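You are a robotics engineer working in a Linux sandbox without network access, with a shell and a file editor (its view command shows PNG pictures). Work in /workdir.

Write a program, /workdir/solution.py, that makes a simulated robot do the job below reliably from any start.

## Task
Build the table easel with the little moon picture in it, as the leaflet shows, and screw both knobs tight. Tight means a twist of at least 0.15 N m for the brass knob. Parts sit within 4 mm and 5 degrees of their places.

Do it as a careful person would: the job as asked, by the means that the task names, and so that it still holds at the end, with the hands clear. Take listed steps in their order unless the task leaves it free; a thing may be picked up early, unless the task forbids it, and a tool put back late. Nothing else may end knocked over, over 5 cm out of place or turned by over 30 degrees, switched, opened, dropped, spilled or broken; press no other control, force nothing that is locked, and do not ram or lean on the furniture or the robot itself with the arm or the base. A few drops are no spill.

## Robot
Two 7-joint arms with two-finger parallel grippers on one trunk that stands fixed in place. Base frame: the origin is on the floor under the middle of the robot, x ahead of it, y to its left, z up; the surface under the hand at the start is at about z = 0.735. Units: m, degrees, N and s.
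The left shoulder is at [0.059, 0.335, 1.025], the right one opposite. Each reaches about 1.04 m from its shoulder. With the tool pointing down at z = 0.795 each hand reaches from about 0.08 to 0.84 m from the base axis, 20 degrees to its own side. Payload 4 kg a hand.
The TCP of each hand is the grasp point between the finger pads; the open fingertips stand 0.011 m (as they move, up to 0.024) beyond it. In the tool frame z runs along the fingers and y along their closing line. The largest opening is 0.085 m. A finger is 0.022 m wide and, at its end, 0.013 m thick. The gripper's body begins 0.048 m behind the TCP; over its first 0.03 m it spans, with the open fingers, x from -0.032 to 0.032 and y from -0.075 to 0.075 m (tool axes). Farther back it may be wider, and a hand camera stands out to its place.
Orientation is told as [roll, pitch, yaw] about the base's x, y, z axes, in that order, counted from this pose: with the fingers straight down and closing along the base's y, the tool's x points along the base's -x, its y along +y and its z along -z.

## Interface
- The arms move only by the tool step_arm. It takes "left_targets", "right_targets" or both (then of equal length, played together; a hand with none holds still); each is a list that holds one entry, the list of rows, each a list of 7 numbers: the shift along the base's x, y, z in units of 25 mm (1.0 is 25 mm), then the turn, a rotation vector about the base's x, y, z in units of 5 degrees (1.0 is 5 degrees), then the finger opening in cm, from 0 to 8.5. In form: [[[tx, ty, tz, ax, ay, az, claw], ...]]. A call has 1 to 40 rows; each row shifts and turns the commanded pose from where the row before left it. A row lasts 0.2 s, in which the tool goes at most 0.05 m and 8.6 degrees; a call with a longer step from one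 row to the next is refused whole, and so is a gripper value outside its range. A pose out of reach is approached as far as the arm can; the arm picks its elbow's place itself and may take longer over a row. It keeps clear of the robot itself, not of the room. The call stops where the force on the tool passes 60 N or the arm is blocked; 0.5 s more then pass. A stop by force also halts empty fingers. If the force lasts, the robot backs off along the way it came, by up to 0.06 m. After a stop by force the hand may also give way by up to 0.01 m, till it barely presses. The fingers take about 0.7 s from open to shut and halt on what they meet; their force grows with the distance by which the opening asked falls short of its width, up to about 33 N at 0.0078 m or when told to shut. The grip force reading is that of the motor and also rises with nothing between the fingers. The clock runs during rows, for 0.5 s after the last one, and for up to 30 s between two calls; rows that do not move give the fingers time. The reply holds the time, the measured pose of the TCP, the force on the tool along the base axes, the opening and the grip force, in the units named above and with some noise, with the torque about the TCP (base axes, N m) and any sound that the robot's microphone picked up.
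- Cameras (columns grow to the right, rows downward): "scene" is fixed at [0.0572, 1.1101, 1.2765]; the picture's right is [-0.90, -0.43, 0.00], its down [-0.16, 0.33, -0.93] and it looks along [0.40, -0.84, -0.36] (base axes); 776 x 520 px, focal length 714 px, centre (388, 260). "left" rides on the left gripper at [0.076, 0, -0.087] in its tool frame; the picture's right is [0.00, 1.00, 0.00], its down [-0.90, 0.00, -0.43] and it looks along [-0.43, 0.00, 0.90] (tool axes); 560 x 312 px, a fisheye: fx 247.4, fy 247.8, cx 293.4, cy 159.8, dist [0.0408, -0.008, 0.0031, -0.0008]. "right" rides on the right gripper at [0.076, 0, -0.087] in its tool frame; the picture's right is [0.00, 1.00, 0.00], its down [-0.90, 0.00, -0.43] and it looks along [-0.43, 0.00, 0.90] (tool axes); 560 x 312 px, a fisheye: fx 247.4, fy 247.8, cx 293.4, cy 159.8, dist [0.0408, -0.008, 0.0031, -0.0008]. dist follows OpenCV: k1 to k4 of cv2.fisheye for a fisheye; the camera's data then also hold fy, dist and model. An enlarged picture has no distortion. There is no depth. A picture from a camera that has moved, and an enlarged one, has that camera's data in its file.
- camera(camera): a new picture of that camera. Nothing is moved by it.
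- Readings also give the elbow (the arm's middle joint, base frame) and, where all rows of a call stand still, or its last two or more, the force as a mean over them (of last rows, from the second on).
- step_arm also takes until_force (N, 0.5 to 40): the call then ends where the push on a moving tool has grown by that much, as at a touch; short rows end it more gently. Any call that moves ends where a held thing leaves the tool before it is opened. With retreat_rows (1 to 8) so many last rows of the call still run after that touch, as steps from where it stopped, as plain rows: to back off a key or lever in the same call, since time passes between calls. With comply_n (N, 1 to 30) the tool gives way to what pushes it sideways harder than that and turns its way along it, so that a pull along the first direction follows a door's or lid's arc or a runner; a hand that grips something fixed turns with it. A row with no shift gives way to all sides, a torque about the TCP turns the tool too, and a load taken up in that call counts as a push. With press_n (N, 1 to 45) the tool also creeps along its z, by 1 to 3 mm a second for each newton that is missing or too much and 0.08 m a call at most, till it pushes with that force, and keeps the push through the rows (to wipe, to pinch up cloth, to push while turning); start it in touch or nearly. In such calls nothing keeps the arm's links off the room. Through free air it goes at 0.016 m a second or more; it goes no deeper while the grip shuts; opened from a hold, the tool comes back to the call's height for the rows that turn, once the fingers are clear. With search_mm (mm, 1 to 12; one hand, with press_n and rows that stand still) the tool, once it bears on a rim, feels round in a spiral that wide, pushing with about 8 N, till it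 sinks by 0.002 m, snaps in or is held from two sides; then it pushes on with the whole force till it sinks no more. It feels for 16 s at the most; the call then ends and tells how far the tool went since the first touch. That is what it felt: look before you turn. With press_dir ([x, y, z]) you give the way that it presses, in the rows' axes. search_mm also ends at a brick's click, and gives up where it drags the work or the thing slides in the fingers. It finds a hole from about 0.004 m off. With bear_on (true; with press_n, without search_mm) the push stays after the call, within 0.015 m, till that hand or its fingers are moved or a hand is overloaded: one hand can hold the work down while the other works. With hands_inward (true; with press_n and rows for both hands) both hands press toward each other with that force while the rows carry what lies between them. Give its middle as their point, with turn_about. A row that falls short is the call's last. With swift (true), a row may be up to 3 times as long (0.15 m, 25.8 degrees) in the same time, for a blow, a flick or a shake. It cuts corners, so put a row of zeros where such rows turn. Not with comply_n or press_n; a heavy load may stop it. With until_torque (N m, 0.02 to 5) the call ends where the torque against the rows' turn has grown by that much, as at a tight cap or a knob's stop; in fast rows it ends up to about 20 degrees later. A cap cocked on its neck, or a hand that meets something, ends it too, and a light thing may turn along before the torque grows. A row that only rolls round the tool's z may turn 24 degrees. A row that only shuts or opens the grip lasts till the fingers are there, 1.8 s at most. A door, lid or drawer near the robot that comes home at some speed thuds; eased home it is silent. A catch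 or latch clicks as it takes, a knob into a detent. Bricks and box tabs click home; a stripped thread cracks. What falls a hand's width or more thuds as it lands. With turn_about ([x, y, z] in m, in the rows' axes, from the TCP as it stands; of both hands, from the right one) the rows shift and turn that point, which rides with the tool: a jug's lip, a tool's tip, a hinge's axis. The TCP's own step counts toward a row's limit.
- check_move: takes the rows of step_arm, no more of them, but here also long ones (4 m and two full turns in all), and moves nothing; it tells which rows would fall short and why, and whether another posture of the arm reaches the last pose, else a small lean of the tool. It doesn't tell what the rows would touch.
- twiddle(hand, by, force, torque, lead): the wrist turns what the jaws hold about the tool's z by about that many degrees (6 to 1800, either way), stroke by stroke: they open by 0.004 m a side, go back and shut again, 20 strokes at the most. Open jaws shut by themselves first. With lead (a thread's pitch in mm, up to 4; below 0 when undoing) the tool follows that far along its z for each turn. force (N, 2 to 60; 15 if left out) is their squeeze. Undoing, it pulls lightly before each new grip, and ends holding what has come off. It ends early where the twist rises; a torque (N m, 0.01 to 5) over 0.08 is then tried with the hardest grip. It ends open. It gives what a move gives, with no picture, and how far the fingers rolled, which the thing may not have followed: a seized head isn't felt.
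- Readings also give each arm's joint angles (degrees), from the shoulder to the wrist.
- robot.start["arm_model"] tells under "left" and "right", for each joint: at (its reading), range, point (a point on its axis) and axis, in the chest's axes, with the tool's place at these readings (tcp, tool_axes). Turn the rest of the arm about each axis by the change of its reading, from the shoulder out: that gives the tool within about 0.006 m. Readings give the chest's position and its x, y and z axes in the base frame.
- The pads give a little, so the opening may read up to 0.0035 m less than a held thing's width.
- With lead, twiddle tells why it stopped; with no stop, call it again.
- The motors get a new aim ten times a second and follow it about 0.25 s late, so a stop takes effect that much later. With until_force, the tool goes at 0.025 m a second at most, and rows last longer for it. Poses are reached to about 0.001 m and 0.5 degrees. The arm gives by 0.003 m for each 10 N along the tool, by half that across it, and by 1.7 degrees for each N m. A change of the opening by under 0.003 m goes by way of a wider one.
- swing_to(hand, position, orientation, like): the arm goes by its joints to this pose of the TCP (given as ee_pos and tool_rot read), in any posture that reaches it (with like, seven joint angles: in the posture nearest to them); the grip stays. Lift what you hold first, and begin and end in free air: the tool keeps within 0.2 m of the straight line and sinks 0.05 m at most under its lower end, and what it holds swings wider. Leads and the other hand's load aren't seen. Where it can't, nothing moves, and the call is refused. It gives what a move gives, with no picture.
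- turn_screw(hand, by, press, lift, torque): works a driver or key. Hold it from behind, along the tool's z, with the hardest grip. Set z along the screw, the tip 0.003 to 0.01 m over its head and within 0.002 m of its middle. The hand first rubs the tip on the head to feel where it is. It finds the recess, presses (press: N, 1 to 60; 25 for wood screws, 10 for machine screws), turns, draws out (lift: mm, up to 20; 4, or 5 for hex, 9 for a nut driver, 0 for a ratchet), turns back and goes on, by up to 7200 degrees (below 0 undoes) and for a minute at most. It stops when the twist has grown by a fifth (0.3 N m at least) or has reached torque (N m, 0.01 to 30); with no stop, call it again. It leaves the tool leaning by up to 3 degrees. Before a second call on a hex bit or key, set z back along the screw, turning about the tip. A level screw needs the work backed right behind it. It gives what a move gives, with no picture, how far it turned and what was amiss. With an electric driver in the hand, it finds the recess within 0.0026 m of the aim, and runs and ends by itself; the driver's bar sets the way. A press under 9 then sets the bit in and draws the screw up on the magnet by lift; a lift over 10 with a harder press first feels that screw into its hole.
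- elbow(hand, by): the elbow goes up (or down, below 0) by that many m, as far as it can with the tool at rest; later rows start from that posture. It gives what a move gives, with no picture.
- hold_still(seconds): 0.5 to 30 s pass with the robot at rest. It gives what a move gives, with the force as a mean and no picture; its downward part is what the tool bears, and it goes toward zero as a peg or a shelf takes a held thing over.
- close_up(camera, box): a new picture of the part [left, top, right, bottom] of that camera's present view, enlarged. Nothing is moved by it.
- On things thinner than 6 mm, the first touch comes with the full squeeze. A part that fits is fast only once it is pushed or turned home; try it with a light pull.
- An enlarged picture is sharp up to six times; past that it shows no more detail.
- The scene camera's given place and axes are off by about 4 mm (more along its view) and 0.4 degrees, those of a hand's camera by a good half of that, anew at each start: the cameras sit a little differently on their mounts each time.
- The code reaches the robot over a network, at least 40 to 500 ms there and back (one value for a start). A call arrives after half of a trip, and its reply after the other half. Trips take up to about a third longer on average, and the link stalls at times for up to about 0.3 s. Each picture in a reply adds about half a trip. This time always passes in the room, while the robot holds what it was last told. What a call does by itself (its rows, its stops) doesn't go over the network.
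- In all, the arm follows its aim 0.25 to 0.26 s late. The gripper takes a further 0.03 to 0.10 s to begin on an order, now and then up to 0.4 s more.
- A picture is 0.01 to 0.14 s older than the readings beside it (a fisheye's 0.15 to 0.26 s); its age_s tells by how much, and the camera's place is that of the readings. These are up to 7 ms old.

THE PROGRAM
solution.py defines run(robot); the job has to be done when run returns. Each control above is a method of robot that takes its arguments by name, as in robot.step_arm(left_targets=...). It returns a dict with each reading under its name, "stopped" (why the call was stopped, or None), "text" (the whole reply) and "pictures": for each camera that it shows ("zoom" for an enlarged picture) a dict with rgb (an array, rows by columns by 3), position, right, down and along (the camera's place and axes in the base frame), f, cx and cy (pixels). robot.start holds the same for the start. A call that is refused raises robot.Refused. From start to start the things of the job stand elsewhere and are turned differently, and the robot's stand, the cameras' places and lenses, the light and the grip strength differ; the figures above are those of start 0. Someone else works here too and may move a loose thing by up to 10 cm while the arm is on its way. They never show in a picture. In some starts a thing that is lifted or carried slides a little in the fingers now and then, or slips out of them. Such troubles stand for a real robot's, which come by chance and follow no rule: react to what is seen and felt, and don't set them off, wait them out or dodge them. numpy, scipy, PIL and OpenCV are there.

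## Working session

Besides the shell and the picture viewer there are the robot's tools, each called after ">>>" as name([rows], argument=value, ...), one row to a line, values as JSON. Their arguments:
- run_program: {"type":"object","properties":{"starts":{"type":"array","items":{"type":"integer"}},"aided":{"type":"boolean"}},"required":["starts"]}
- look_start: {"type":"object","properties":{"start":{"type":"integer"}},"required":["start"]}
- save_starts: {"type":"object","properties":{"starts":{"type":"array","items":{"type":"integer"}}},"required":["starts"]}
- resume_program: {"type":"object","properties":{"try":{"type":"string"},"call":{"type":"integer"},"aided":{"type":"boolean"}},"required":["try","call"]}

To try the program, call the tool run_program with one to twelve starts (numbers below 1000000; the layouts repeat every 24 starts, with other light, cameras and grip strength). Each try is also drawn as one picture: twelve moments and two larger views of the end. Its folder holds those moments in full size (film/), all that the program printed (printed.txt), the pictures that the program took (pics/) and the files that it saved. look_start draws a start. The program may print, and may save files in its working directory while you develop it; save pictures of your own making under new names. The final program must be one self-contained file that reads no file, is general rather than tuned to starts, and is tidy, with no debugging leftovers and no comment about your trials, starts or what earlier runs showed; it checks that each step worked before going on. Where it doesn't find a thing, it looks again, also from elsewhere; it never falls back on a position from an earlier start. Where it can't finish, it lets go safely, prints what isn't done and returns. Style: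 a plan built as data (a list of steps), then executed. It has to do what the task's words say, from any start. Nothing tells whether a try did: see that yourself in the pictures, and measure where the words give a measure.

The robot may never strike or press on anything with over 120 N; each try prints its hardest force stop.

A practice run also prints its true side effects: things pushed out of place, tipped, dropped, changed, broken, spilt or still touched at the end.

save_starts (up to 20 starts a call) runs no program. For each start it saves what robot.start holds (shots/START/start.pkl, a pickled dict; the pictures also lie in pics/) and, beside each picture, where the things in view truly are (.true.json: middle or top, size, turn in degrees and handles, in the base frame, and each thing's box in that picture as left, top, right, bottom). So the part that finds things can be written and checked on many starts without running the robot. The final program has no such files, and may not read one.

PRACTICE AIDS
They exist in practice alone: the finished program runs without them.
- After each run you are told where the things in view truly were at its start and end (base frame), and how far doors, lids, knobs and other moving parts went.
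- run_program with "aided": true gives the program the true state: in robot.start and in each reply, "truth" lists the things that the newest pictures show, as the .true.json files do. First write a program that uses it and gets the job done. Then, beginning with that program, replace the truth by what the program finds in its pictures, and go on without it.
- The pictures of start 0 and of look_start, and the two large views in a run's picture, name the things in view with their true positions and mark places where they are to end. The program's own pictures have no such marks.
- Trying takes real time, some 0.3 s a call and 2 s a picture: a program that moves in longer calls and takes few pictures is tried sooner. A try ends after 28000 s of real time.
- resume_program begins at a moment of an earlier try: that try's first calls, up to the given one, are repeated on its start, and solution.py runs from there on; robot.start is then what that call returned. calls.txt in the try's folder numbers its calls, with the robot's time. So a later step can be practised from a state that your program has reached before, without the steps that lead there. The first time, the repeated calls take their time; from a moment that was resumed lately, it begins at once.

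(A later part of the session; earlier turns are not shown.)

>>> run_program(starts=[7], aided=true)

```text
start 7: the program ran to its end; ended at 74 s after 48 calls; force stops 0; side effects: none; picture: runs/014_start7/film.png
truly, at the start (base frame, m): easel base middle [0.548, 0.005, 0.761], turned -92.0 degrees; easel mast middle [0.592, 0.149, 0.742], turned -86.0 degrees; easel mast middle [0.563, 0.186, 0.742], turned -91.0 degrees; easel ledge middle [0.566, -0.14, 0.744], turned 8.0 degrees; easel top bar middle [0.587, -0.325, 0.744], turned 135.0 degrees; little moon picture middle [0.745, 0.211, 0.798], turned -92.0 degrees; brass knob middle [0.502, 0.321, 0.744], turned -169.0 degrees; brass knob middle [0.757, 0.36, 0.744], turned 17.0 degrees; sealed gold glitter bottle middle [0.53, 0.46, 0.793], turned -90.0 degrees; picture holder middle [0.745, 0.211, 0.75], turned -92.0 degrees; sealed silver metallic bottle middle [0.62, 0.47, 0.786], turned -90.0 degrees; leaflet middle [0.777, -0.15, 0.868], turned -90.0 degrees; caddy handle middle [0.62, 0.54, 0.791], turned 90.0 degrees; sealed base coat jar middle [0.54, 0.54, 0.772], turned -90.0 degrees; wide chip brush middle [0.697, 0.501, 0.751], turned 0.0 degrees
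truly, at the end (base frame, m): easel base middle [0.548, 0.005, 0.761], turned -92.0 degrees; easel mast middle [0.592, 0.149, 0.742], turned -86.0 degrees; easel mast middle [0.563, 0.186, 0.742], turned -91.0 degrees; easel ledge middle [0.566, -0.14, 0.744], turned 8.0 degrees; easel top bar middle [0.587, -0.325, 0.744], turned 135.0 degrees; little moon picture middle [0.745, 0.211, 0.798], turned -92.0 degrees; brass knob middle [0.502, 0.321, 0.744], turned -169.0 degrees; brass knob middle [0.757, 0.36, 0.744], turned 17.0 degrees; picture holder middle [0.745, 0.211, 0.75], turned -92.0 degrees; sealed gold glitter bottle middle [0.53, 0.46, 0.793], turned -90.0 degrees; sealed silver metallic bottle middle [0.62, 0.47, 0.786], turned -90.0 degrees; leaflet middle [0.777, -0.15, 0.868], turned -90.0 degrees; wide chip brush middle [0.697, 0.501, 0.751], turned 0.0 degrees; caddy handle middle [0.62, 0.54, 0.791], turned 90.0 degrees; sealed base coat jar middle [0.54, 0.54, 0.772], turned -90.0 degrees; narrow chip brush middle [0.765, 0.501, 0.751], turned 0.0 degrees
```

```bash
cd /workdir; sed -E 's/ +/ /g' runs/014_start7/log.txt
```

```text
still [0. 0. 0.] err [ 0.5 -0.9 -0.2] [-0.01 0.22 0. ] [ 13.2 34.2 -11.7 78.1 6.9 68.6 34.5]
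still [0. 0. 0.] err [ 0.5 -0.9 -0.3] [-0.01 0.22 0. ] [ 13.2 34.2 -11.7 78.1 6.9 68.6 34.5]
still [0. 0. 0.] err [ 0.5 -0.9 -0.2] [-0.01 0.22 0. ] [ 13.2 34.2 -11.7 78.1 6.9 68.6 34.5]
held [0. 0. 0.] err [ 0.5 -0.9 -0.3] [-0.01 0.22 0. ] [ 13.2 34.2 -11.7 78.1 6.9 68.6 34.5]
x [0.2 0. 0. ] err [ 0.3 -0.9 -0.3] [-0.01 0.22 0. ] [ 13.2 34.2 -11.7 78.1 6.9 68.6 34.5]
x [0.4 0. 0. ] err [ 0.1 -0.9 -0.3] [-0.01 0.22 0. ] [ 13.2 34.2 -11.7 78.1 6.9 68.6 34.5]
x [0.6 0. 0. ] err [ 0.5 -1.7 -0.5] [-0.01 0.22 0. ] [ 13.3 34.3 -11.7 77.8 6.9 68.7 34.5]
x [0.8 0. 0. ] err [ 1.1 -0.9 -0.4] [-0.01 0.22 0. ] [ 13.2 34.3 -11.7 77.7 6.9 68.8 34.6]
x [1. 0. 0.] err [ 0.9 -1. -0.4] [-0.01 0.22 0. ] [ 13.2 34.3 -11.7 77.7 6.9 68.8 34.6]
x [1.2 0. 0. ] err [ 0.7 -1. -0.4] [-0.01 0.22 0. ] [ 13.2 34.3 -11.7 77.7 6.9 68.8 34.6]
x [1.4 0. 0. ] err [ 0.5 -1. -0.4] [-0.01 0.22 0. ] [ 13.2 34.3 -11.7 77.7 6.9 68.8 34.6]
x [1.6 0. 0. ] err [ 0.7 -0.4 -0.3] [-0.01 0.22 0. ] [ 13.1 34.4 -11.7 77.6 6.9 68.8 34.7]
x [1.8 0. 0. ] err [ 0.5 -0.4 -0.3] [-0.01 0.22 0. ] [ 13.1 34.4 -11.7 77.6 6.9 68.8 34.7]
x [2. 0. 0.] err [ 0.3 -0.4 -0.3] [-0.01 0.22 0. ] [ 13.1 34.4 -11.7 77.6 6.9 68.8 34.7]
-x [1.8 0. 0. ] err [ 0.5 -0.4 -0.3] [-0.01 0.22 0. ] [ 13.1 34.4 -11.7 77.6 6.9 68.8 34.7]
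-x [1.6 0. 0. ] err [ 0.3 -1.1 -0.2] [-0.01 0.22 0. ] [ 13.2 34.3 -11.7 77.7 6.9 68.8 34.6]
-x [1.4 0. 0. ] err [-0.3 -0.4 -0.2] [-0.01 0.22 0. ] [ 13.2 34.2 -11.7 78. 6.9 68.7 34.6]
-x [1.2 0. 0. ] err [ 0.7 -1.2 -0.3] [-0.01 0.22 0. ] [ 13.2 34.3 -11.7 77.7 6.9 68.8 34.6]
-x [1. 0. 0.] err [ 0.9 -1.1 -0.2] [-0.01 0.22 0. ] [ 13.2 34.3 -11.7 77.7 6.9 68.8 34.6]
-x [0.8 0. 0. ] err [ 0.5 -0.5 -0.1] [-0.01 0.22 0. ] [ 13.2 34.2 -11.7 77.9 6.9 68.7 34.6]
-z [ 0.8 0. -1. ] err [ 0.5 -0.4 -0.7] [-0.01 0.22 0. ] [ 13.2 34.3 -11.7 78. 6.9 68.5 34.6]
-z [ 0.8 0. -2. ] err [ 0.4 -0.5 -0.6] [-0.01 0.22 0. ] [ 13.2 34.4 -11.7 78.1 7. 68.4 34.6]
-z [ 0.8 0. -3. ] err [ 0.5 -0.5 -0.6] [-0.01 0.22 0. ] [ 13.2 34.4 -11.7 78.2 7. 68.2 34.6]
-z [ 0.8 0. -4. ] err [ 0.6 -0.5 0.5] [-0.01 0.22 0. ] [ 13.2 34.4 -11.7 78.2 7. 68.2 34.6]
-z [ 0.8 0. -5. ] err [-0. -1.5 -0.1] [-0.01 0.22 0. ] [ 13.3 34.5 -11.7 78.4 7. 68. 34.4]
-z [ 0.8 0. -6. ] err [ 0.5 -0.5 0.2] [-0.01 0.22 0. ] [ 13.2 34.6 -11.7 78.4 7. 67.9 34.5]
-z [ 0.8 0. -7. ] err [ 0.8 -0.7 0.1] [-0.01 0.22 0. ] [ 13.2 34.6 -11.6 78.5 7. 67.7 34.5]
-z [ 0.8 0. -8. ] err [ 0.2 -0.3 -0.4] [-0.01 0.22 0. ] [ 13.2 34.6 -11.6 78.8 7. 67.4 34.5]
-Z [ 0.8 0. -16. ] err [ 0.8 0.4 -0.8] [-0.01 0.22 0. ] [ 13.1 35.2 -11.6 79.5 7.2 66.2 34.5]
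-Z [ 0.8 0. -24. ] err [ 0.5 -1.2 -0.3] [-0.01 0.22 0. ] [ 13.3 35.6 -11.5 80.2 7.3 65.1 34.3]
-Z [ 0.8 0. -32. ] err [ 0.7 0.1 -0.7] [-0.01 0.22 0. ] [ 13.2 36.1 -11.5 81. 7.4 63.9 34.3]
-Z [ 0.8 0. -40. ] err [ 1.3 -0.2 -0.5] [-0.01 0.22 0. ] [ 13.2 36.7 -11.4 81.5 7.5 62.7 34.1]
+Z [ 0.8 0. -30. ] err [ 0.1 -0.6 -0.7] [-0.01 0.22 0. ] [ 13.2 35.9 -11.5 80.9 7.4 64.1 34.2]
-Z [ 0.8 0. -40. ] err [ 0.7 -0.9 -0.7] [-0.01 0.22 0. ] [ 13.3 36.6 -11.4 81.6 7.5 62.7 34. ]
+Z [ 0.8 0. -30. ] err [ 0.3 0.1 -0.2] [-0.01 0.22 0. ] [ 13.1 35.9 -11.5 80.9 7.4 64.1 34.3]
-Z [ 0.8 0. -40. ] err [ 0.1 -1.1 -0.1] [-0.01 0.22 0. ] [ 13.3 36.5 -11.4 81.7 7.5 62.7 34. ]
+Z [ 0.8 0. -30. ] err [ 0.5 -0.2 0.2] [-0.1 0.17 -0. ] [ 13.2 35.8 -11.6 80.8 7.4 64.2 34.2]
-Z [ 0.8 0. -40. ] err [ 0.1 0.4 -1.3] [-0.01 0.22 0. ] [ 13.2 36.5 -11.5 81.9 7.6 62.5 34.1]
+Z [ 0.8 0. -30. ] err [-0.4 -0.7 -0.7] [-0.01 0.22 0. ] [ 13.2 35.9 -11.6 81. 7.4 64. 34.1]
-Z [ 0.8 0. -40. ] err [ 0.7 -0.4 -0.1] [-0.01 0.22 0. ] [ 13.2 36.6 -11.5 81.6 7.6 62.7 34.1]
y [ 0.8 0.3 -40. ] err [ 0.7 -0.7 0.1] [-0.01 0.22 0. ] [ 13.2 36.6 -11.5 81.6 7.6 62.7 34.1]
y [ 0.8 0.6 -40. ] err [ 0.7 -1. 0.1] [-0.01 0.22 0. ] [ 13.2 36.6 -11.5 81.6 7.6 62.7 34.1]
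y [ 0.8 0.9 -40. ] err [ 0.7 -1.3 0.1] [-0.01 0.22 0. ] [ 13.2 36.6 -11.5 81.6 7.6 62.7 34.1]
y [ 0.8 1.2 -40. ] err [ 0.7 -1.6 0.1] [-0.01 0.22 0. ] [ 13.2 36.6 -11.5 81.6 7.6 62.7 34.1]
y [ 0.8 1.5 -40. ] err [ 0.7 -0.2 0. ] [-0.01 0.22 0. ] [ 13. 36.5 -11.5 81.8 7.6 62.6 34.2]
y [ 0.8 1.8 -40. ] err [ 0.6 -0.7 -0.2] [-0.01 0.22 0. ] [ 13.1 36.5 -11.5 81.8 7.6 62.6 34.2]
```

```bash
cd /workdir; cat src/*.py > solution.py; cat >> solution.py <<'E'

def run(robot):
    np.set_printoptions(suppress=True, linewidth=200, precision=1)
    r = robot.start; f = open('log.txt', 'w')
    ax = np.array([.1736, 0, -.9848]); ex = np.array([.9848, 0, .1736]); B = np.array([ex, Y, ax])
    p0 = np.array([542.7, 68.4, 887.0])
    def where(): return B @ (np.array(r['left_ee_pos']) * 1e3 - p0)
    def to(q, step=3., rest=1, **o):
        nonlocal r
        d = (np.array(q) - where()) @ B; n = int(np.ceil(np.linalg.norm(d) / step))
        r = robot.step_arm(left_targets=[[[*(d / 25 / n), 0, 0, 0, 0]] * n + [[0] * 7] * rest], **o)
    def show(tag): print(tag, where(), 'F', B @ r['left_ft_force'], 'T', r['left_wrist_torque'], r['left_gripper_width'], (r['stopped'] or '')[:200], file=f, flush=True)
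    for dx, dy in [(0, 0), (0, 1), (0, 2), (0, 3), (0, -1), (0, -2), (0, -3), (1, 0), (2, 0), (3, 0), (-1, 0), (-2, 0), (-3, 0)]:
        to((dx, dy, 0)); to((dx, dy, 9), .5, 0, until_force=2); show((dx, dy)); to((*where()[:2], -1))
    to((2.5, 2, 1))
    r = robot.step_arm(left_targets=[[[0] * 7] * 3], press_n=12, press_dir=ax.tolist(), search_mm=4); show('search'); print(r['text'], file=f)
E
```

```text
(no output)
```

>>> resume_program(try="013_start7", call=182, aided=true)

```text
start 7: the program ran to its end; ended at 438 s after 41 calls; force stops 0; side effects: easel mast0 is still touched; picture: runs/015_start7/film.png
truly, at the start (base frame, m): easel base middle [0.548, 0.005, 0.761], turned -92.0 degrees; easel mast middle [0.592, 0.149, 0.742], turned -86.0 degrees; easel mast middle [0.563, 0.186, 0.742], turned -91.0 degrees; easel ledge middle [0.566, -0.14, 0.744], turned 8.0 degrees; easel top bar middle [0.587, -0.325, 0.744], turned 135.0 degrees; little moon picture middle [0.745, 0.211, 0.798], turned -92.0 degrees; brass knob middle [0.502, 0.321, 0.744], turned -169.0 degrees; brass knob middle [0.757, 0.36, 0.744], turned 17.0 degrees; sealed gold glitter bottle middle [0.53, 0.46, 0.793], turned -90.0 degrees; picture holder middle [0.745, 0.211, 0.75], turned -92.0 degrees; sealed silver metallic bottle middle [0.62, 0.47, 0.786], turned -90.0 degrees; leaflet middle [0.777, -0.15, 0.868], turned -90.0 degrees; caddy handle middle [0.62, 0.54, 0.791], turned 90.0 degrees; sealed base coat jar middle [0.54, 0.54, 0.772], turned -90.0 degrees; wide chip brush middle [0.697, 0.501, 0.751], turned 0.0 degrees
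truly, at the end (base frame, m): easel base middle [0.546, 0.003, 0.761], turned 91.0 degrees; easel mast middle [0.552, 0.053, 0.84], turned -179.0 degrees; easel mast middle [0.552, -0.047, 0.839], turned -179.0 degrees; easel ledge middle [0.566, -0.14, 0.744], turned 8.0 degrees; easel top bar middle [0.587, -0.325, 0.744], turned 135.0 degrees; little moon picture middle [0.745, 0.211, 0.798], turned -92.0 degrees; brass knob middle [0.502, 0.321, 0.744], turned -169.0 degrees; brass knob middle [0.757, 0.36, 0.744], turned 17.0 degrees; picture holder middle [0.745, 0.211, 0.75], turned -92.0 degrees; leaflet middle [0.777, -0.15, 0.868], turned -90.0 degrees; sealed gold glitter bottle middle [0.53, 0.46, 0.793], turned -90.0 degrees; sealed silver metallic bottle middle [0.62, 0.47, 0.786], turned -90.0 degrees; wide chip brush middle [0.697, 0.501, 0.751], turned 0.0 degrees
truly, parts that move: left window handle turns from 0 (shut) to 90 (open) degrees: 0 at the start, 0 to 0 on the way, 0 at the end
```

```bash
cd /workdir; d=$(ls -d runs/* | tail -1); echo $d; sed -E 's/ +/ /g' $d/log.txt | cut -c1-420 | grep -v "^right\|^chest"
```

```text
runs/015_start7
(0, 0) [0.4 0.9 5.1] F [ 0.5 0.3 -0.9] T [-0.07, -0.03, 0.01] 0.0138 stopped in row 12 (left hand): the force on the tool changed by as much as was asked; the commanded pose now lies on the row's line, as far along as the tool got
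(0, 1) [0.3 1.3 5. ] F [ 0.3 0. -0.4] T [-0.01, 0.02, -0.02] 0.0138 stopped in row 13 (left hand): the force on the tool changed by as much as was asked; the commanded pose now lies on the row's line, as far along as the tool got
(0, 2) [-0. 3. 4.3] F [-0.2 -0.3 -0.3] T [-0.07, 0.02, -0.04] 0.0138 stopped in row 11 (left hand): the force on the tool changed by as much as was asked; the commanded pose now lies on the row's line, as far along as the tool got
(0, 3) [ 0.3 2.6 10. ] F [ 0.4 -0.3 -0.3] T [0.03, 0.0, -0.01] 0.0138 
(0, -1) [-0.3 -0.3 2.9] F [ 0.1 -0.3 -0.8] T [0.01, 0.01, 0.04] 0.0138 stopped in row 6 (left hand): the force on the tool changed by as much as was asked; the commanded pose now lies on the row's line, as far along as the tool got
(0, -2) [ 0.9 -2.6 3.1] F [ 0.1 0.4 -0.3] T [-0.03, -0.01, -0.02] 0.0138 stopped in row 9 (left hand): the force on the tool changed by as much as was asked; the commanded pose now lies on the row's line, as far along as the tool got
(0, -3) [-0.4 -2.5 3.1] F [ 0.7 0.3 -0.5] T [-0.03, -0.06, -0.01] 0.0138 stopped in row 10 (left hand): the force on the tool changed by as much as was asked; the commanded pose now lies on the row's line, as far along as the tool got
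(1, 0) [-0.1 0. 3. ] F [-0.5 -0.8 -1.7] T [-0.03, 0.01, 0.01] 0.0138 stopped in row 9 (left hand): the force on the tool changed by as much as was asked; the commanded pose now lies on the row's line, as far along as the tool got
(2, 0) [ 1.9 -0.3 3. ] F [-0.1 -0.5 0.2] T [0.02, -0.05, 0.02] 0.0138 stopped in row 10 (left hand): the force on the tool changed by as much as was asked; the commanded pose now lies on the row's line, as far along as the tool got
(3, 0) [2.4 0.5 2.9] F [ 0.1 -0.3 -0.6] T [-0.04, -0.05, 0.0] 0.0138 stopped in row 10 (left hand): the force on the tool changed by as much as was asked; the commanded pose now lies on the row's line, as far along as the tool got
(-1, 0) [-1.4 0.2 2.7] F [ 0.5 -0.4 -0.5] T [-0.06, -0.05, 0.03] 0.0138 stopped in row 11 (left hand): the force on the tool changed by as much as was asked; the commanded pose now lies on the row's line, as far along as the tool got
(-2, 0) [-1.9 0.5 3.1] F [ 0.7 0.2 -1. ] T [0.01, -0.01, -0.05] 0.0138 stopped in row 8 (left hand): the force on the tool changed by as much as was asked; the commanded pose now lies on the row's line, as far along as the tool got
(-3, 0) [-3.3 0.5 3. ] F [ 0.3 -1.2 -0.5] T [-0.04, -0.02, -0.04] 0.0138 stopped in row 9 (left hand): the force on the tool changed by as much as was asked; the commanded pose now lies on the row's line, as far along as the tool got
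search [ 0.5 5. 37.6] F [-0.7 0.7 -1.1] T [0.05, 0.0, 0.01] 0.0138 stopped in row 3 (left hand): it sank and bears again, or is held from two sides; the commanded pose is now the measured one
clock: 437.3
left_ee_pos: [0.5497, 0.0734, 0.8501]
left_tool_rot: [41.8, -74.9, -129.9]
left_ft_force: [-0.9, 0.7, 1.0]
left_mean force: [-1.22, 1.13, 5.25]
left_wrist_torque: [0.05, 0.0, 0.01]
left_gripper_width: 0.0138
left_grip_force: 32.1
left_joint angles: [-12.4, 64.9, -10.3, 97.5, -78.4, 72.2, -9.5]
left_elbow: [0.4311, 0.4155, 1.2032]
left joints allow a turn about the tool's z of: [290.0, -160.0]
the left tool went since the first touch: [0.0038, 0.0017, -0.0345]
stopped in row 3 (left hand): it sank and bears again, or is held from two sides; the commanded pose is now the measured one
```

```bash
cd /workdir/dev; export OMP_NUM_THREADS=1; cat > t4.py <<'E'
from rl import *
ims=[]
for r in sys.argv[1:]:
    n=sorted(int(f.split('cp')[-1][:-4]) for f in glob.glob(f'/workdir/runs/{r}/cp*.pkl'))[2]
    w=checkpoint(r,n); V=[mkview(d,w.arms[d['arm']!='left'].mount) for k,d in views(r).items() if k<=n]
    grid=table_grid(((w.edge-.02,w.edge+.45),(-.8,.9)),.0015,0); im=np.zeros(grid.shape); wt=np.zeros(grid.shape[:2])+1e-6
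    for v in V[:11]:
        d=np.linalg.norm(grid[...,:2]-v.pose[:2,3],axis=2); s=(shown_on_grid(v,grid,Boxes())>.99)/(d+.02); m=s>wt; im[m]=v.sample(v.project(grid))[m]; wt[m]=s[m]
    im=np.ascontiguousarray(im.astype(np.uint8)[...,::-1])
    for p,h in zip(w.room.poses[7:],w.room.halves[7:]):
        c=(p[:2,3]-grid[0,0,:2])/.0015; cv2.rectangle(im,tuple((c-6).astype(int)),tuple((c+6).astype(int)),(0,int(255-h[2]*1800),255),1)
    ims.append(np.ascontiguousarray(im.transpose(1,0,2)[::-1,::-1]))
sheet(ims,1)
E
python3 t4.py 013_start11 013_start7
```

```text
(no output)
```

View /tmp/m.png

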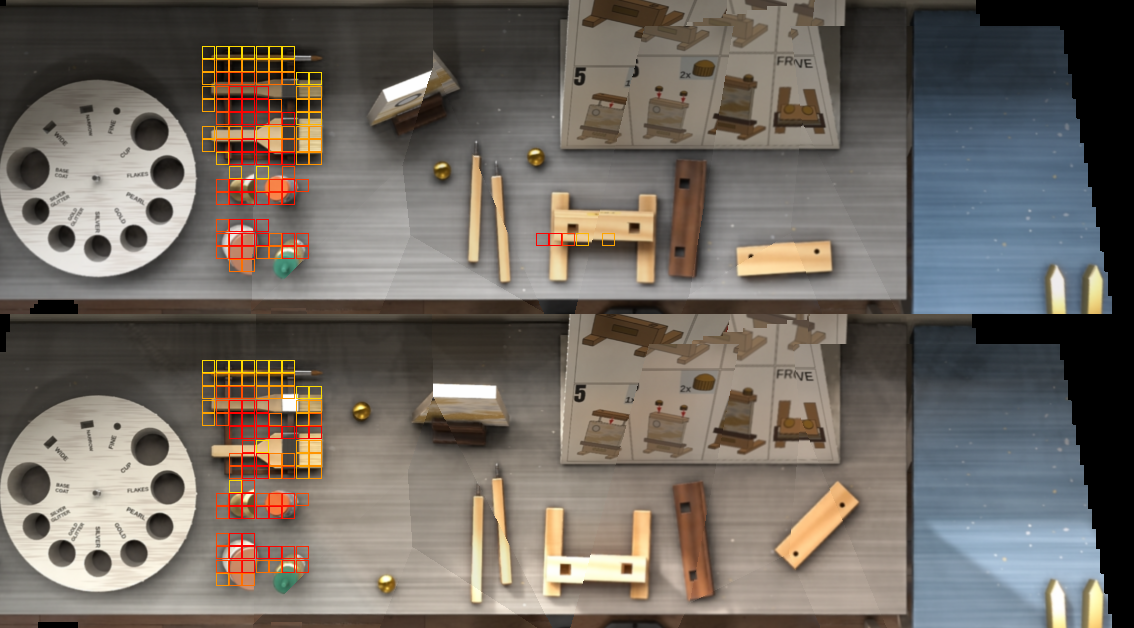

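```bash
cd /workdir; python3 - <<'E'
f='src/25_vision.py'; s=open(f).read()
s=s.replace("""    for height in np.arange(0.01, 0.14, 0.01):
        votes = []""","""    standing = np.ones(grid.shape[:2], bool)
    for height in np.arange(0.01, 0.14, 0.01):
        votes = []""")
s=s.replace("""        heights[(np.min(votes, axis=0) >= 0) & (np.sum(votes, axis=0) >= 2)] = height + 0.01
""","""        filled = (np.min(votes, axis=0) >= 0) & (np.sum(votes, axis=0) >= 2)
        heights[filled & standing] = height + 0.01
        standing &= cv2.dilate(filled.astype(np.uint8), np.ones((5, 5))) > 0
""")
open(f,'w').write(s)
E
cd dev; sed -i "s/^    im=np.ascontiguousarray(im.astype/    w.room=Boxes(w.room.poses[:7],w.room.halves[:7])+clutter(V,w.solids()+w.leaflet,((w.edge+.005,w.edge+.435),(-.8,.9))); print(len(w.room.poses),w.room.poses[7:,1,3].min(),w.room.halves[7:,2].max())\n&/" t4.py; python3 t4.py 013_start11 013_start7; dev=1; ./tr.sh 013_start11 1 48 | grep -v "/tr>" | head -20
```

```text
90 0.42750000000000105 0.14000000059604645
66 0.42750000000000105 0.14000000059604645
== 1 find the parts call 12 cpu15
28 t59.7 elbow {hand: left by: 0.4}  L n0 p[538.9 68.0 873.9] r[4.8 25.5 121.1] F[-0.4 0.1 0.6] T[0.02 -0.02 0.0] w85.2  [left hand out of reach approached as far as the arm can: row 1] <go/travel>
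37 t78.3 elbow {hand: right by: 0.4}  R n0 p[531.7 -70.7 874.4] r[-4.4 23.6 -128.5] F[0.0 0.1 -0.1] T[-0.01 0.05 -0.03] w85.1  [right hand out of reach approached as far as the arm can: row 1] <go/tra
39 t81.7 elbow {hand: right by: 0.4}  R n0 p[560.0 -106.8 868.5] r[-2.5 33.4 -98.1] F[0.4 0.1 0.0] T[-0.05 -0.01 0.01] w85.1  [right hand out of reach approached as far as the arm can: row 1] <go/trav
43 t89.6 elbow {hand: right by: 0.4}  R n0 p[535.7 17.4 902.8] r[-8.4 5.1 124.2] F[-0.9 0.4 -0.9] T[0.0 -0.03 -0.02] w85.1  [right hand out of reach approached as far as the arm can: row 1] <go/travel
   refit picture holder True (747.4 279.7 735.0 | 0.0 -0.0 -68.3) moved (-0.3 -0.2 -0.0 | 0.0 0.0 0.1) [np.float64(0.47) np.float64(0.55) 0.0 0.0]
      base (565.7 -4.7 735.0 | 0.0 -0.0 88.4)  
      picture (747.8 279.5 743.0 | 0.0 -0.0 -68.5)  
      picture holder (747.4 279.7 735.0 | 0.0 -0.0 -68.3)  
      ledge (578.7 -122.0 735.0 | -0.0 -0.0 -3.9)  
      top bar (525.0 -276.1 735.0 | -0.0 0.0 -86.5)  
      mast (483.2 144.5 742.0 | -5.3 90.0 -2.1)  
      mast (512.8 191.3 742.0 | 9.1 90.0 6.7)  
      knob (668.4 95.7 735.0 | -0.0 -0.0 3.6)  
      knob (647.2 236.2 735.0 | -0.0 -0.0 5.2)  
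== 2 set the base within reach call 46 cpu39
!! TROUBLE there is no way to move the base place_base/shift_part
      base (565.7 -4.7 735.0 | 0.0 -0.0 88.4)  
      picture (747.8 279.5 743.0 | 0.0 -0.0 -68.5)  
      picture holder (747.4 279.7 735.0 | 0.0 -0.0 -68.3)  
```

```bash
cd /workdir; python3 - <<'E'
f='src/30_arms.py'; s=open(f).read()
s=s.replace("""        self.read(start)

""","""        self.read(start)
        self.aim, self.samples = self.pose, 1

""")
s=s.replace('''    def forward(self, joints):''','''    def arrived(self, aim):
        """Keep track of the commanded pose, around which the tool comes to rest a little at random."""
        if aim is None or distance(aim, self.pose) > 3 * MM or angle_between(aim, self.pose) > 1.5:
            self.aim, self.samples = self.pose, 1
        else:
            self.samples = min(self.samples + 1, 4)
            turn = rotation_vector(self.pose @ inverse(aim)) * (angle_between(aim, self.aim) > 0.01)
            self.aim = frame(aim[:3, 3] + (self.pose - aim)[:3, 3] / self.samples,
                             rodrigues(turn / self.samples) @ aim[:3, :3])

    def forward(self, joints):''')
s=s.replace("lead from the measured pose along","lead from the commanded pose along").replace("zip([self.pose, *path], path)","zip([self.aim, *path], path)")
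open(f,'w').write(s)

f='src/40_workplace.py'; s=open(f).read()
s=s.replace('''    def order(self, control, **arguments):
        """Call a control that moves, take in its readings and notice what has left the fingers."""
        reply = getattr(self.robot, control)(**arguments)
        for arm in self.arms:
            arm.read(reply)
''','''    def order(self, mover, control, aim=None, **arguments):
        """Call a control that moves an arm, take in the readings and notice what has left the fingers."""
        reply = getattr(self.robot, control)(**arguments)
        for arm in self.arms:
            arm.read(reply)
        mover.arrived(None if reply['stopped'] else aim)
''')
a=s.index("    def drive("); b=s.index("    def go(")
s=s[:a]+'''    def drive(self, arm, path, rest=1, **options):
        """Follow a path; returns why the arm was stopped, if it was."""
        path = path + path[-1:] * rest
        for leg in (path[first:first + 40] for first in range(0, len(path), 40)):
            aim = None if {'press_n', 'comply_n'} & set(options) else leg[-1]
            reply = self.order(arm, 'step_arm', aim, **{f'{arm.name}_targets': [arm.rows(leg)]}, **options)
            if reply['stopped']:
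                return reply['stopped']
        return None

    def set_claw(self, arm, opening):
        if abs(opening - arm.claw) > 3 * MM:
            arm.claw = opening
            self.drive(arm, [arm.aim], rest=0)

    def settle(self, arm, goal, pace=0.015):
        """Go straight to a pose nearby, and again if the tool has come to rest too far from it."""
        for _ in range(4):
            if self.drive(arm, glide(arm.aim, goal, step=pace, angle=4)):
                raise Trouble(f'the {arm.name} arm was stopped')
            if distance(arm.pose, goal) < 1.2 * MM and angle_between(arm.pose, goal) < 0.45:
                break

    def feel(self, arm, goal, force, pace=0.005, **options):
        """Shift toward a pose, without turning, till the push grows by `force`; returns the way that is left."""
        start, end = arm.aim[:3, 3], goal[:3, 3]
        path = np.linspace(start, end, 2 + int(np.linalg.norm(end - start) / pace))[1:]
        stopped = self.drive(arm, [frame(point, arm.aim[:3, :3]) for point in path], rest=0, until_force=force, **options)
        return (end - arm.pose[:3, 3]) @ unit(end - start) if stopped else 0.0

'''+s[b:]
s=s.replace("self.order('elbow', hand=arm.name, by=0.4)","self.order(arm, 'elbow', arm.aim, hand=arm.name, by=0.4)")
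s=s.replace("""self.order('swing_to', hand=arm.name, position=arm.park[:3, 3].tolist(), orientation=turn.tolist(),
                       like=arm.posture.tolist())""","""self.order(arm, 'swing_to', hand=arm.name, position=arm.park[:3, 3].tolist(), orientation=turn.tolist(),
                       like=arm.posture.tolist())""")
s=s.replace("found = route(arm, arm.pose, arm.joints, goal, moving, obstacles) or","found = route(arm, arm.aim, arm.joints, goal, moving, obstacles) or")
s=s.replace("found = route(arm, arm.pose, arm.joints, pose, hand, obstacles)","found = route(arm, arm.aim, arm.joints, pose, hand, obstacles)")
s=s.replace("margin_between(arm.pose, goal, moving, obstacles)\n    reached = [([arm.pose], arm.joints)]","margin_between(arm.aim, goal, moving, obstacles)\n    reached = [([arm.aim], arm.joints)]")
open(f,'w').write(s)

f='src/50_handling.py'; s=open(f).read()
s=s.replace("""    if not blocked:
        work.settle(arm, pick)
        work.set_claw(arm, 0.0)""","""    if not blocked:
        work.set_claw(arm, 0.0)""")
s=s.replace("glide(arm.pose, shift(z=rise) @ arm.pose, step=0.012)","glide(arm.aim, shift(z=rise) @ arm.aim, step=0.012)").replace("glide(arm.pose, arm.pose @ STAND_OFF, step=0.015)","glide(arm.aim, arm.aim @ STAND_OFF, step=0.015)")
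s=s.replace("""    part.put(arm.pose @ inverse(grip.pose), arm)
""","""    part.put(arm.pose @ shift(y=-(inverse(arm.pose) @ pick)[1, 3]) @ frame((inverse(arm.pose) @ pick)[:3, 3])
             @ inverse(grip.pose), arm)
""")
open(f,'w').write(s)

f='src/60_steps.py'; s=open(f).read()
s=s.replace("""    def tool_at(*offset):
        return aligned(work, fitting, place, base.pose @ in_base) @ shift(*offset) @ inverse(part.local)

    work.go(arm, tool_at(*fitting.way[0]))
    work.settle(arm, tool_at(*fitting.way[1]))
""","""    def tool_at(*offset):
        return aligned(work, fitting, place, base.pose @ in_base) @ shift(*offset) @ inverse(part.local)

    def tool_over(height):
        \"\"\"Where the tool, turned as it is, holds the part so high over its place.\"\"\"
        return shift(*(tool_at(0, 0, height) @ part.local - part.pose)[:3, 3]) @ arm.pose

    work.go(arm, tool_at(*fitting.way[0]))
    work.settle(arm, tool_at(*fitting.way[1]))
""").replace("""    work.feel(arm, tool_at(0, 0, fitting.entry + 0.003), 4)
    work.settle(arm, tool_at(0, 0, fitting.entry + 0.003))
    fitting.fasten(work, move, tool_at, fitting.entry)
""","""    work.feel(arm, tool_over(fitting.entry + 0.003), 4)
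    fitting.fasten(work, move, tool_over, fitting.entry)
""")
a=s.index("def push_home"); b=s.index("FITTINGS = (")
s=s[:a]+'''def push_home(work, move, tool_over, entry):
    """Slide the held part down to its place; where it catches on a rim, feel round for the way in."""
    arm, down = move.arm, (-move.target[:3, 2]).tolist()
    for _ in range(3):
        caught = (work.feel(arm, tool_over(max(entry - 0.006, 0.002)), 3, pace=0.001) > MM
                  or entry > 0.012 and work.feel(arm, tool_over(0.002), 8, pace=0.004) > MM)
        if caught:
            work.drive(arm, [arm.aim], rest=2, press_n=10, press_dir=down, search_mm=3)
        if distance(arm.pose, tool_over(0)) < 5 * MM:
            return work.drive(arm, [arm.aim], rest=7, press_n=10, press_dir=down)
    raise Trouble('the part did not go in')


def screw_on(work, move, tool_over, entry):
    arm = move.arm
    work.feel(arm, tool_over(0), 3, pace=0.0007)
    work.gripped.pop(arm)
    for _ in range(3):
        work.order(arm, 'twiddle', hand=arm.name, by=1800, force=20, torque=0.2, lead=1.0)
    arm.claw = 0.0


'''+s[b:]
s=s.replace("[shift(0, -0.0155, PLATE)]","[shift(0, -0.015, PLATE)]")
open(f,'w').write(s)
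f='dev/tail.py'; s=open(f).read()
s=s.replace("sh = [round(support(part.shape, part.pose, [v], self.screens(part))[1], 2) for v in views[-4:]]","sh = [round(float(support(part.shape, part.pose, [v], self.screens(part))[1]), 2) for v in views[-4:]]")
s=s.replace("print(traceback.format_exc()[-700:])","print(sys.exc_info()[1], '/'.join('%s:%d' % (f.name, f.lineno) for f in traceback.extract_tb(sys.exc_info()[2])[3:]))")
s=s.replace("""if not l.startswith(("left", "right", "clock", "chest", "truth"))""","""if not l.startswith(("left_", "right_", "clock", "chest", "truth", "stopped")) and 'joints allow' not in l and 'as far as the arm can: row 1' not in l""")
s=s.replace("'STOP[%s]' % r['stopped']","'STOP[%s]' % r['stopped'].replace('the force on the tool changed by as much as was asked', 'touch').replace('; the commanded pose now lies on the row\\'s line, as far along as the tool got', '').replace('stopped in ', '').replace('; the commanded pose is now the measured one', '')")
open(f,'w').write(s)
E
./build.sh dev; cd dev; ./kall.sh kin.py 7 11
```

```text
11 ok mas:L25/65 mas:L25/65 led:R0/10 pic:L14/17 bar:R0/10 kno:L0/10 kno:L0/10 sw1 el6 t426 cpu21
7 ok bas:L10/10*(31,-5,178) mas:L25/65 mas:L11/87 led:R0/9 pic:L14/17 bar:R0/9 kno:L0/9 kno:L0/9 sw2 el5 t454 cpu23
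```

>>> run_program(starts=[11,7], aided=true)

```text
start 11: the program ran to its end; ended at 389 s after 202 calls; force stops 0; side effects: easel bar is still touched; picture: runs/016_start11/film.png
truly, at the start (base frame, m): easel base middle [0.549, -0.004, 0.761], turned 88.0 degrees; easel mast middle [0.573, 0.15, 0.742], turned -87.0 degrees; easel mast middle [0.603, 0.188, 0.742], turned -92.0 degrees; easel ledge middle [0.578, -0.129, 0.744], turned -4.0 degrees; easel top bar middle [0.517, -0.276, 0.744], turned -86.0 degrees; little moon picture middle [0.748, 0.28, 0.798], turned -69.0 degrees; brass knob middle [0.647, 0.237, 0.744], turned 35.0 degrees; brass knob middle [0.668, 0.096, 0.744], turned -11.0 degrees; leaflet middle [0.777, -0.15, 0.868], turned -90.0 degrees; sealed gold glitter bottle middle [0.53, 0.46, 0.793], turned -90.0 degrees
truly, at the end (base frame, m): easel base middle [0.55, -0.004, 0.761], turned 89.0 degrees; easel mast middle [0.554, -0.054, 0.839], turned 179.0 degrees; easel mast middle [0.556, 0.046, 0.839], turned 179.0 degrees; easel ledge middle [0.572, -0.004, 0.795], turned 89.0 degrees; easel top bar middle [0.543, -0.004, 0.947], turned 89.0 degrees; little moon picture middle [0.568, -0.004, 0.853], turned 89.0 degrees; brass knob middle [0.647, 0.237, 0.744], turned 35.0 degrees; brass knob middle [0.668, 0.096, 0.744], turned -11.0 degrees; leaflet middle [0.777, -0.15, 0.868], turned -90.0 degrees; sealed gold glitter bottle middle [0.53, 0.46, 0.793], turned -90.0 degrees; sealed silver metallic bottle middle [0.62, 0.47, 0.786], turned -90.0 degrees; picture holder middle [0.748, 0.28, 0.75], turned -69.0 degrees; sealed base coat jar middle [0.54, 0.54, 0.772], turned -90.0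 degrees; caddy handle middle [0.62, 0.54, 0.791], turned 90.0 degrees; wide chip brush middle [0.697, 0.501, 0.751], turned 0.0 degrees
find the table
find the parts
set the base within reach
put in the first mast
put in the second mast
slide the ledge down the masts
stand the picture on the ledge
put the top bar on the studs
the base is no longer where it was mount:1515/insert:1454/measure:1410

start 7: the program ran to its end; ended at 350 s after 146 calls; force stops 0; side effects: none; picture: runs/016_start7/film.png
truly, at the start (base frame, m): easel base middle [0.548, 0.005, 0.761], turned -92.0 degrees; easel mast middle [0.592, 0.149, 0.742], turned -86.0 degrees; easel mast middle [0.563, 0.186, 0.742], turned -91.0 degrees; easel ledge middle [0.566, -0.14, 0.744], turned 8.0 degrees; easel top bar middle [0.587, -0.325, 0.744], turned 135.0 degrees; little moon picture middle [0.745, 0.211, 0.798], turned -92.0 degrees; brass knob middle [0.502, 0.321, 0.744], turned -169.0 degrees; brass knob middle [0.757, 0.36, 0.744], turned 17.0 degrees; sealed gold glitter bottle middle [0.53, 0.46, 0.793], turned -90.0 degrees; picture holder middle [0.745, 0.211, 0.75], turned -92.0 degrees; sealed silver metallic bottle middle [0.62, 0.47, 0.786], turned -90.0 degrees; leaflet middle [0.777, -0.15, 0.868], turned -90.0 degrees; caddy handle middle [0.62, 0.54, 0.791], turned 90.0 degrees; sealed base coat jar middle [0.54, 0.54, 0.772], turned -90.0 degrees; wide chip brush middle [0.697, 0.501, 0.751], turned 0.0 degrees
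truly, at the end (base frame, m): easel base middle [0.542, -0.001, 0.761], turned 90.0 degrees; easel mast middle [0.547, 0.049, 0.839], turned 180.0 degrees; easel mast middle [0.547, -0.051, 0.839], turned 180.0 degrees; easel ledge middle [0.566, -0.14, 0.744], turned 8.0 degrees; easel top bar middle [0.587, -0.325, 0.744], turned 135.0 degrees; little moon picture middle [0.745, 0.211, 0.798], turned -92.0 degrees; brass knob middle [0.502, 0.321, 0.744], turned -169.0 degrees; brass knob middle [0.757, 0.36, 0.744], turned 17.0 degrees; sealed gold glitter bottle middle [0.53, 0.46, 0.793], turned -90.0 degrees; sealed base coat jar middle [0.54, 0.54, 0.772], turned -90.0 degrees; caddy handle middle [0.62, 0.54, 0.791], turned 90.0 degrees; sealed silver metallic bottle middle [0.62, 0.47, 0.786], turned -90.0 degrees; round mirror bezel middle [0.37, -0.585, 0.742], turned 90.0 degrees; wide chip brush middle [0.697, 0.501, 0.751], turned 0.0 degrees; long gold ray middle [0.455, -0.679, 0.742], turned 3.0 degrees; round paint caddy middle [0.635, 0.74, 0.763], turned -90.0 degrees
truly, parts that move: left window handle turns from 0 (shut) to 90 (open) degrees: 0 at the start, 0 to 0 on the way, 0 at the end
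find the table
find the parts
set the base within reach
put in the first mast
put in the second mast
slide the ledge down the masts
the base is not in sight mount:1501/review:1324/search_table:1269
```

```bash
cd /workdir; dev/tr.sh 016_start11 47 202 190 | grep -v "aim/tr\|go/tr\|^      \|elbow\|swing_to\|/settle\|set_claw\|release" | sed -E 's/ r\[[^]]*\]//; s/ T\[[^]]*\]//'
```

```text
   refit mast True (482.4 144.5 742.0 | -28.9 90.0 -25.7) moved (0.0 -0.2 -0.5 | -0.2 -0.0 -0.0) [0.82]
   refit mast True (481.7 144.6 742.0 | -152.8 90.0 -149.6) moved (-0.0 0.1 -0.6 | 0.0 0.0 -0.0) [0.78]
55 t127.5 {until_force: 6}  L n8 p[583.2 150.5 763.0] F[-0.3 0.5 0.5] w32.3   <pick_up/feel>
57 t130.1 L n4 p[584.2 151.7 803.0] F[0.6 -0.7 -1.2] w14.1   <mount/pick_up>
   refit base True (565.1 -5.3 735.0 | -0.0 -0.0 88.3) moved (-0.6 0.3 -0.1 | -0.0 -0.0 -0.0) [0.82 0.05 0.83]
   refit mast True (561.2 -55.2 798.2 | 9.8 -0.0 -92.5) moved (0.9 -0.6 1.0 | -0.4 -0.0 -0.8) [0.83 0.66 0.77]
71 t156.0 {until_force: 4}  L n3 p[546.4 -32.9 887.5] F[0.8 0.8 -0.4] w14.1   <insert/feel>
72 t158.7 {until_force: 3}  L n10 p[547.2 -31.9 880.1] F[0.9 0.1 -1.3] w14.1   <push_home/feel>
73 t160.7 {until_force: 8}  L n7 p[552.9 -32.6 852.4] F[-0.5 -0.6 -0.3] w14.1   <push_home/feel>
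74 t162.9 {press_n: 10 press_dir: [0.174 -0.005 -0.985]}  L n8 p[553.2 -32.5 850.2] F[-1.1 1.4 8.2] w14.1   <insert/push_home>
   refit mast True (569.6 -55.9 748.4 | 9.7 -0.5 -90.8) moved (0.4 -0.3 -1.5 | -0.4 -0.4 0.9) [0.74]
== 4 put in the second mast call 78 cpu43
   refit mast True (511.5 191.4 742.0 | 4.5 90.0 2.0) moved (0.0 0.1 -1.1 | -0.0 -0.0 -0.0) [0.74]
   refit mast True (511.1 191.4 742.0 | 0.5 90.0 -2.0) moved (0.0 -0.0 -0.3 | 0.0 -0.0 -0.0) [0.8]
92 t191.3 {until_force: 6}  L n7 p[599.5 187.8 762.5] F[-0.3 0.1 0.3] w31.9   <pick_up/feel>
94 t194.1 L n4 p[599.5 187.9 803.4] F[-0.1 -0.4 0.2] w14.0   <mount/pick_up>
   refit base True (565.9 -5.5 735.0 | -0.0 -0.0 88.7) moved (-0.1 -0.8 -0.0 | -0.0 -0.0 0.4) [0.78 0.63 0.77]
   refit mast True (570.7 -56.0 749.0 | 10.1 -0.4 -90.8) moved (0.0 0.0 0.6 | 0.5 0.0 -0.4) [0.51 0.17 0.72]
   refit mast True (564.8 43.9 797.9 | 10.0 0.2 -92.1) moved (0.4 0.3 0.9 | -0.1 0.2 -0.5) [0.78 0.7 0.78]
106 t216.4 {until_force: 4}  L n2 p[550.9 66.0 872.4] F[0.0 0.4 -0.3] w14.0   <insert/feel>
107 t218.9 {until_force: 3}  L n9 p[553.4 65.9 863.6] F[0.2 -0.4 -0.2] w14.0   <push_home/feel>
108 t220.9 {until_force: 8}  L n7 p[556.9 66.2 837.0] F[0.2 0.2 -0.9] w14.0   <push_home/feel>
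109 t223.1 {press_n: 10 press_dir: [0.174 -0.005 -0.985]}  L n8 p[557.6 66.1 836.3] F[-1.9 3.0 9.5] w14.0   <insert/push_home>
   refit mast True (573.1 45.5 748.0 | 9.4 -0.2 -91.3) moved (-1.1 -0.3 -2.0 | -0.6 -0.2 0.0) [0.75]
== 5 slide the ledge down the masts call 114 cpu47
   refit ledge True (578.2 -121.9 735.0 | -0.0 -0.0 -3.9) moved (-0.1 0.2 -0.0 | -0.0 0.0 -0.0) [0.88]
   refit ledge True (578.5 -121.4 735.0 | -0.0 -0.0 -3.9) moved (0.3 0.5 0.0 | 0.0 0.0 0.1) [0.89]
125 t249.9 {until_force: 6}  R n8 p[577.3 -148.9 771.0] F[0.4 -0.9 -0.5] w23.0   <pick_up/feel>
127 t252.6 R n4 p[577.9 -148.4 810.7] F[-0.2 -0.4 -0.9] w5.1   <mount/pick_up>
   refit base True (565.4 -5.8 735.0 | -0.0 -0.0 89.2) moved (-0.3 0.6 0.0 | 0.0 -0.0 0.5) [0.73 0.79 0.69]
   refit mast True (570.6 -56.3 749.5 | 10.5 -0.8 -90.4) moved (0.0 0.0 0.5 | 0.4 -0.4 -0.1) [0.62 0.0 0.73]
   refit mast True (572.0 45.3 748.6 | 9.8 0.2 -90.7) moved (-0.0 -0.0 0.6 | 0.4 0.4 0.1) [0.61 0.0 0.8]
   refit ledge True (538.9 -4.9 939.7 | -9.5 0.1 88.8) moved (-0.8 -0.0 1.0 | 0.4 0.2 0.1) [0.63 0.8 0.84]
137 t273.9 {until_force: 4}  R n7 p[561.7 -1.7 948.0] F[0.2 -0.2 -1.2] w5.1   <insert/feel>
138 t276.5 {until_force: 3}  R n10 p[564.1 -2.1 939.2] F[0.2 -0.6 -0.3] w5.1   <push_home/feel>
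139 t282.9 {until_force: 8}  R n29 p[584.3 -2.5 826.1] F[0.5 -1.0 -1.2] w5.1   <push_home/feel>
140 t285.1 {press_n: 10 press_dir: [0.174 -0.004 -0.985]}  R n8 p[585.8 -2.3 824.5] F[-3.7 -2.1 8.6] w5.1   <insert/push_home>
   refit ledge True (566.9 -5.1 784.4 | -8.1 0.2 88.9) moved (0.7 -1.5 -0.4 | 1.9 0.2 -0.3) [0.75]
== 6 stand the picture on the ledge call 144 cpu52
   refit picture True (747.7 279.9 743.1 | -0.3 0.0 -68.4) moved (-0.7 0.2 0.1 | -0.3 0.0 0.1) [0.93]
   refit picture True (747.3 280.7 743.1 | -0.2 0.0 -68.6) moved (-0.9 -0.0 -0.0 | 0.1 -0.0 -0.2) [0.98]
155 t310.2 {until_force: 6}  L n7 p[748.3 281.7 857.6] F[0.0 -1.0 -0.9] w33.3   <pick_up/feel>
157 t312.9 L n4 p[748.7 282.3 902.3] F[0.4 0.5 -0.9] w10.5   <mount/pick_up>
   refit base True (565.3 -5.2 734.9 | -0.0 -0.0 89.1) moved (0.5 0.1 -0.0 | -0.0 -0.0 -0.1) [0.5 0.63 0.72]
   refit mast True (570.4 -55.7 749.7 | 10.5 -0.8 -90.8) moved (-0.0 -0.0 0.2 | -0.0 0.0 -0.3) [0.31 0.0 0.75]
   refit mast True (572.0 45.8 749.8 | 10.7 0.5 -90.9) moved (-0.1 0.2 1.2 | 0.9 0.3 -0.2) [0.0 0.75 0.82]
   refit picture True (576.9 -5.8 819.9 | -9.5 -0.2 89.4) moved (0.3 1.6 0.6 | 0.5 -0.3 0.2) [0.78 0.11 0.38]
173 t339.9 {until_force: 4}  L n3 p[556.1 -4.5 919.5] F[0.7 0.4 -0.2] w9.9   <insert/feel>
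174 t341.9 {until_force: 3}  L n7 p[557.5 -5.1 912.6] F[0.4 0.7 0.2] w9.9   <push_home/feel>
175 t344.1 {press_n: 10 press_dir: [0.174 -0.002 -0.985]}  L n8 p[558.2 -6.2 911.8] F[-1.8 -0.6 8.6] w10.5   <insert/push_home>
   refit picture True (578.6 -4.7 798.2 | -11.1 -0.1 89.1) moved (0.8 -0.5 -0.7 | -1.1 -0.1 -0.0) [0.89]
== 7 put the top bar on the studs call 179 cpu56
   refit top bar True (524.4 -276.2 735.0 | -0.0 -0.0 -86.2) moved (-0.1 -0.0 -0.0 | -0.0 -0.0 0.4) [0.95]
   refit top bar True (524.8 -275.9 735.0 | -0.0 -0.0 -86.3) moved (-0.3 0.4 -0.0 | -0.0 -0.0 -0.1) [0.99]
190 t367.9 {until_force: 6}  R n7 p[517.2 -276.6 758.3] F[0.5 -0.3 -0.5] w61.1   <pick_up/feel>
192 t371.1 R n4 p[517.3 -276.4 798.2] F[0.5 0.2 -1.4] w42.8   <mount/pick_up>
   refit base False (565.3 -5.2 734.9 | -0.0 -0.0 89.1) moved (0.0 0.0 0.0 | 0.0 0.0 0.0) [0.71 0.73 0.7]
!! TROUBLE the base is no longer where it was mount/insert/measure
END t 388.6 calls 202 cpu 59.661419895
```

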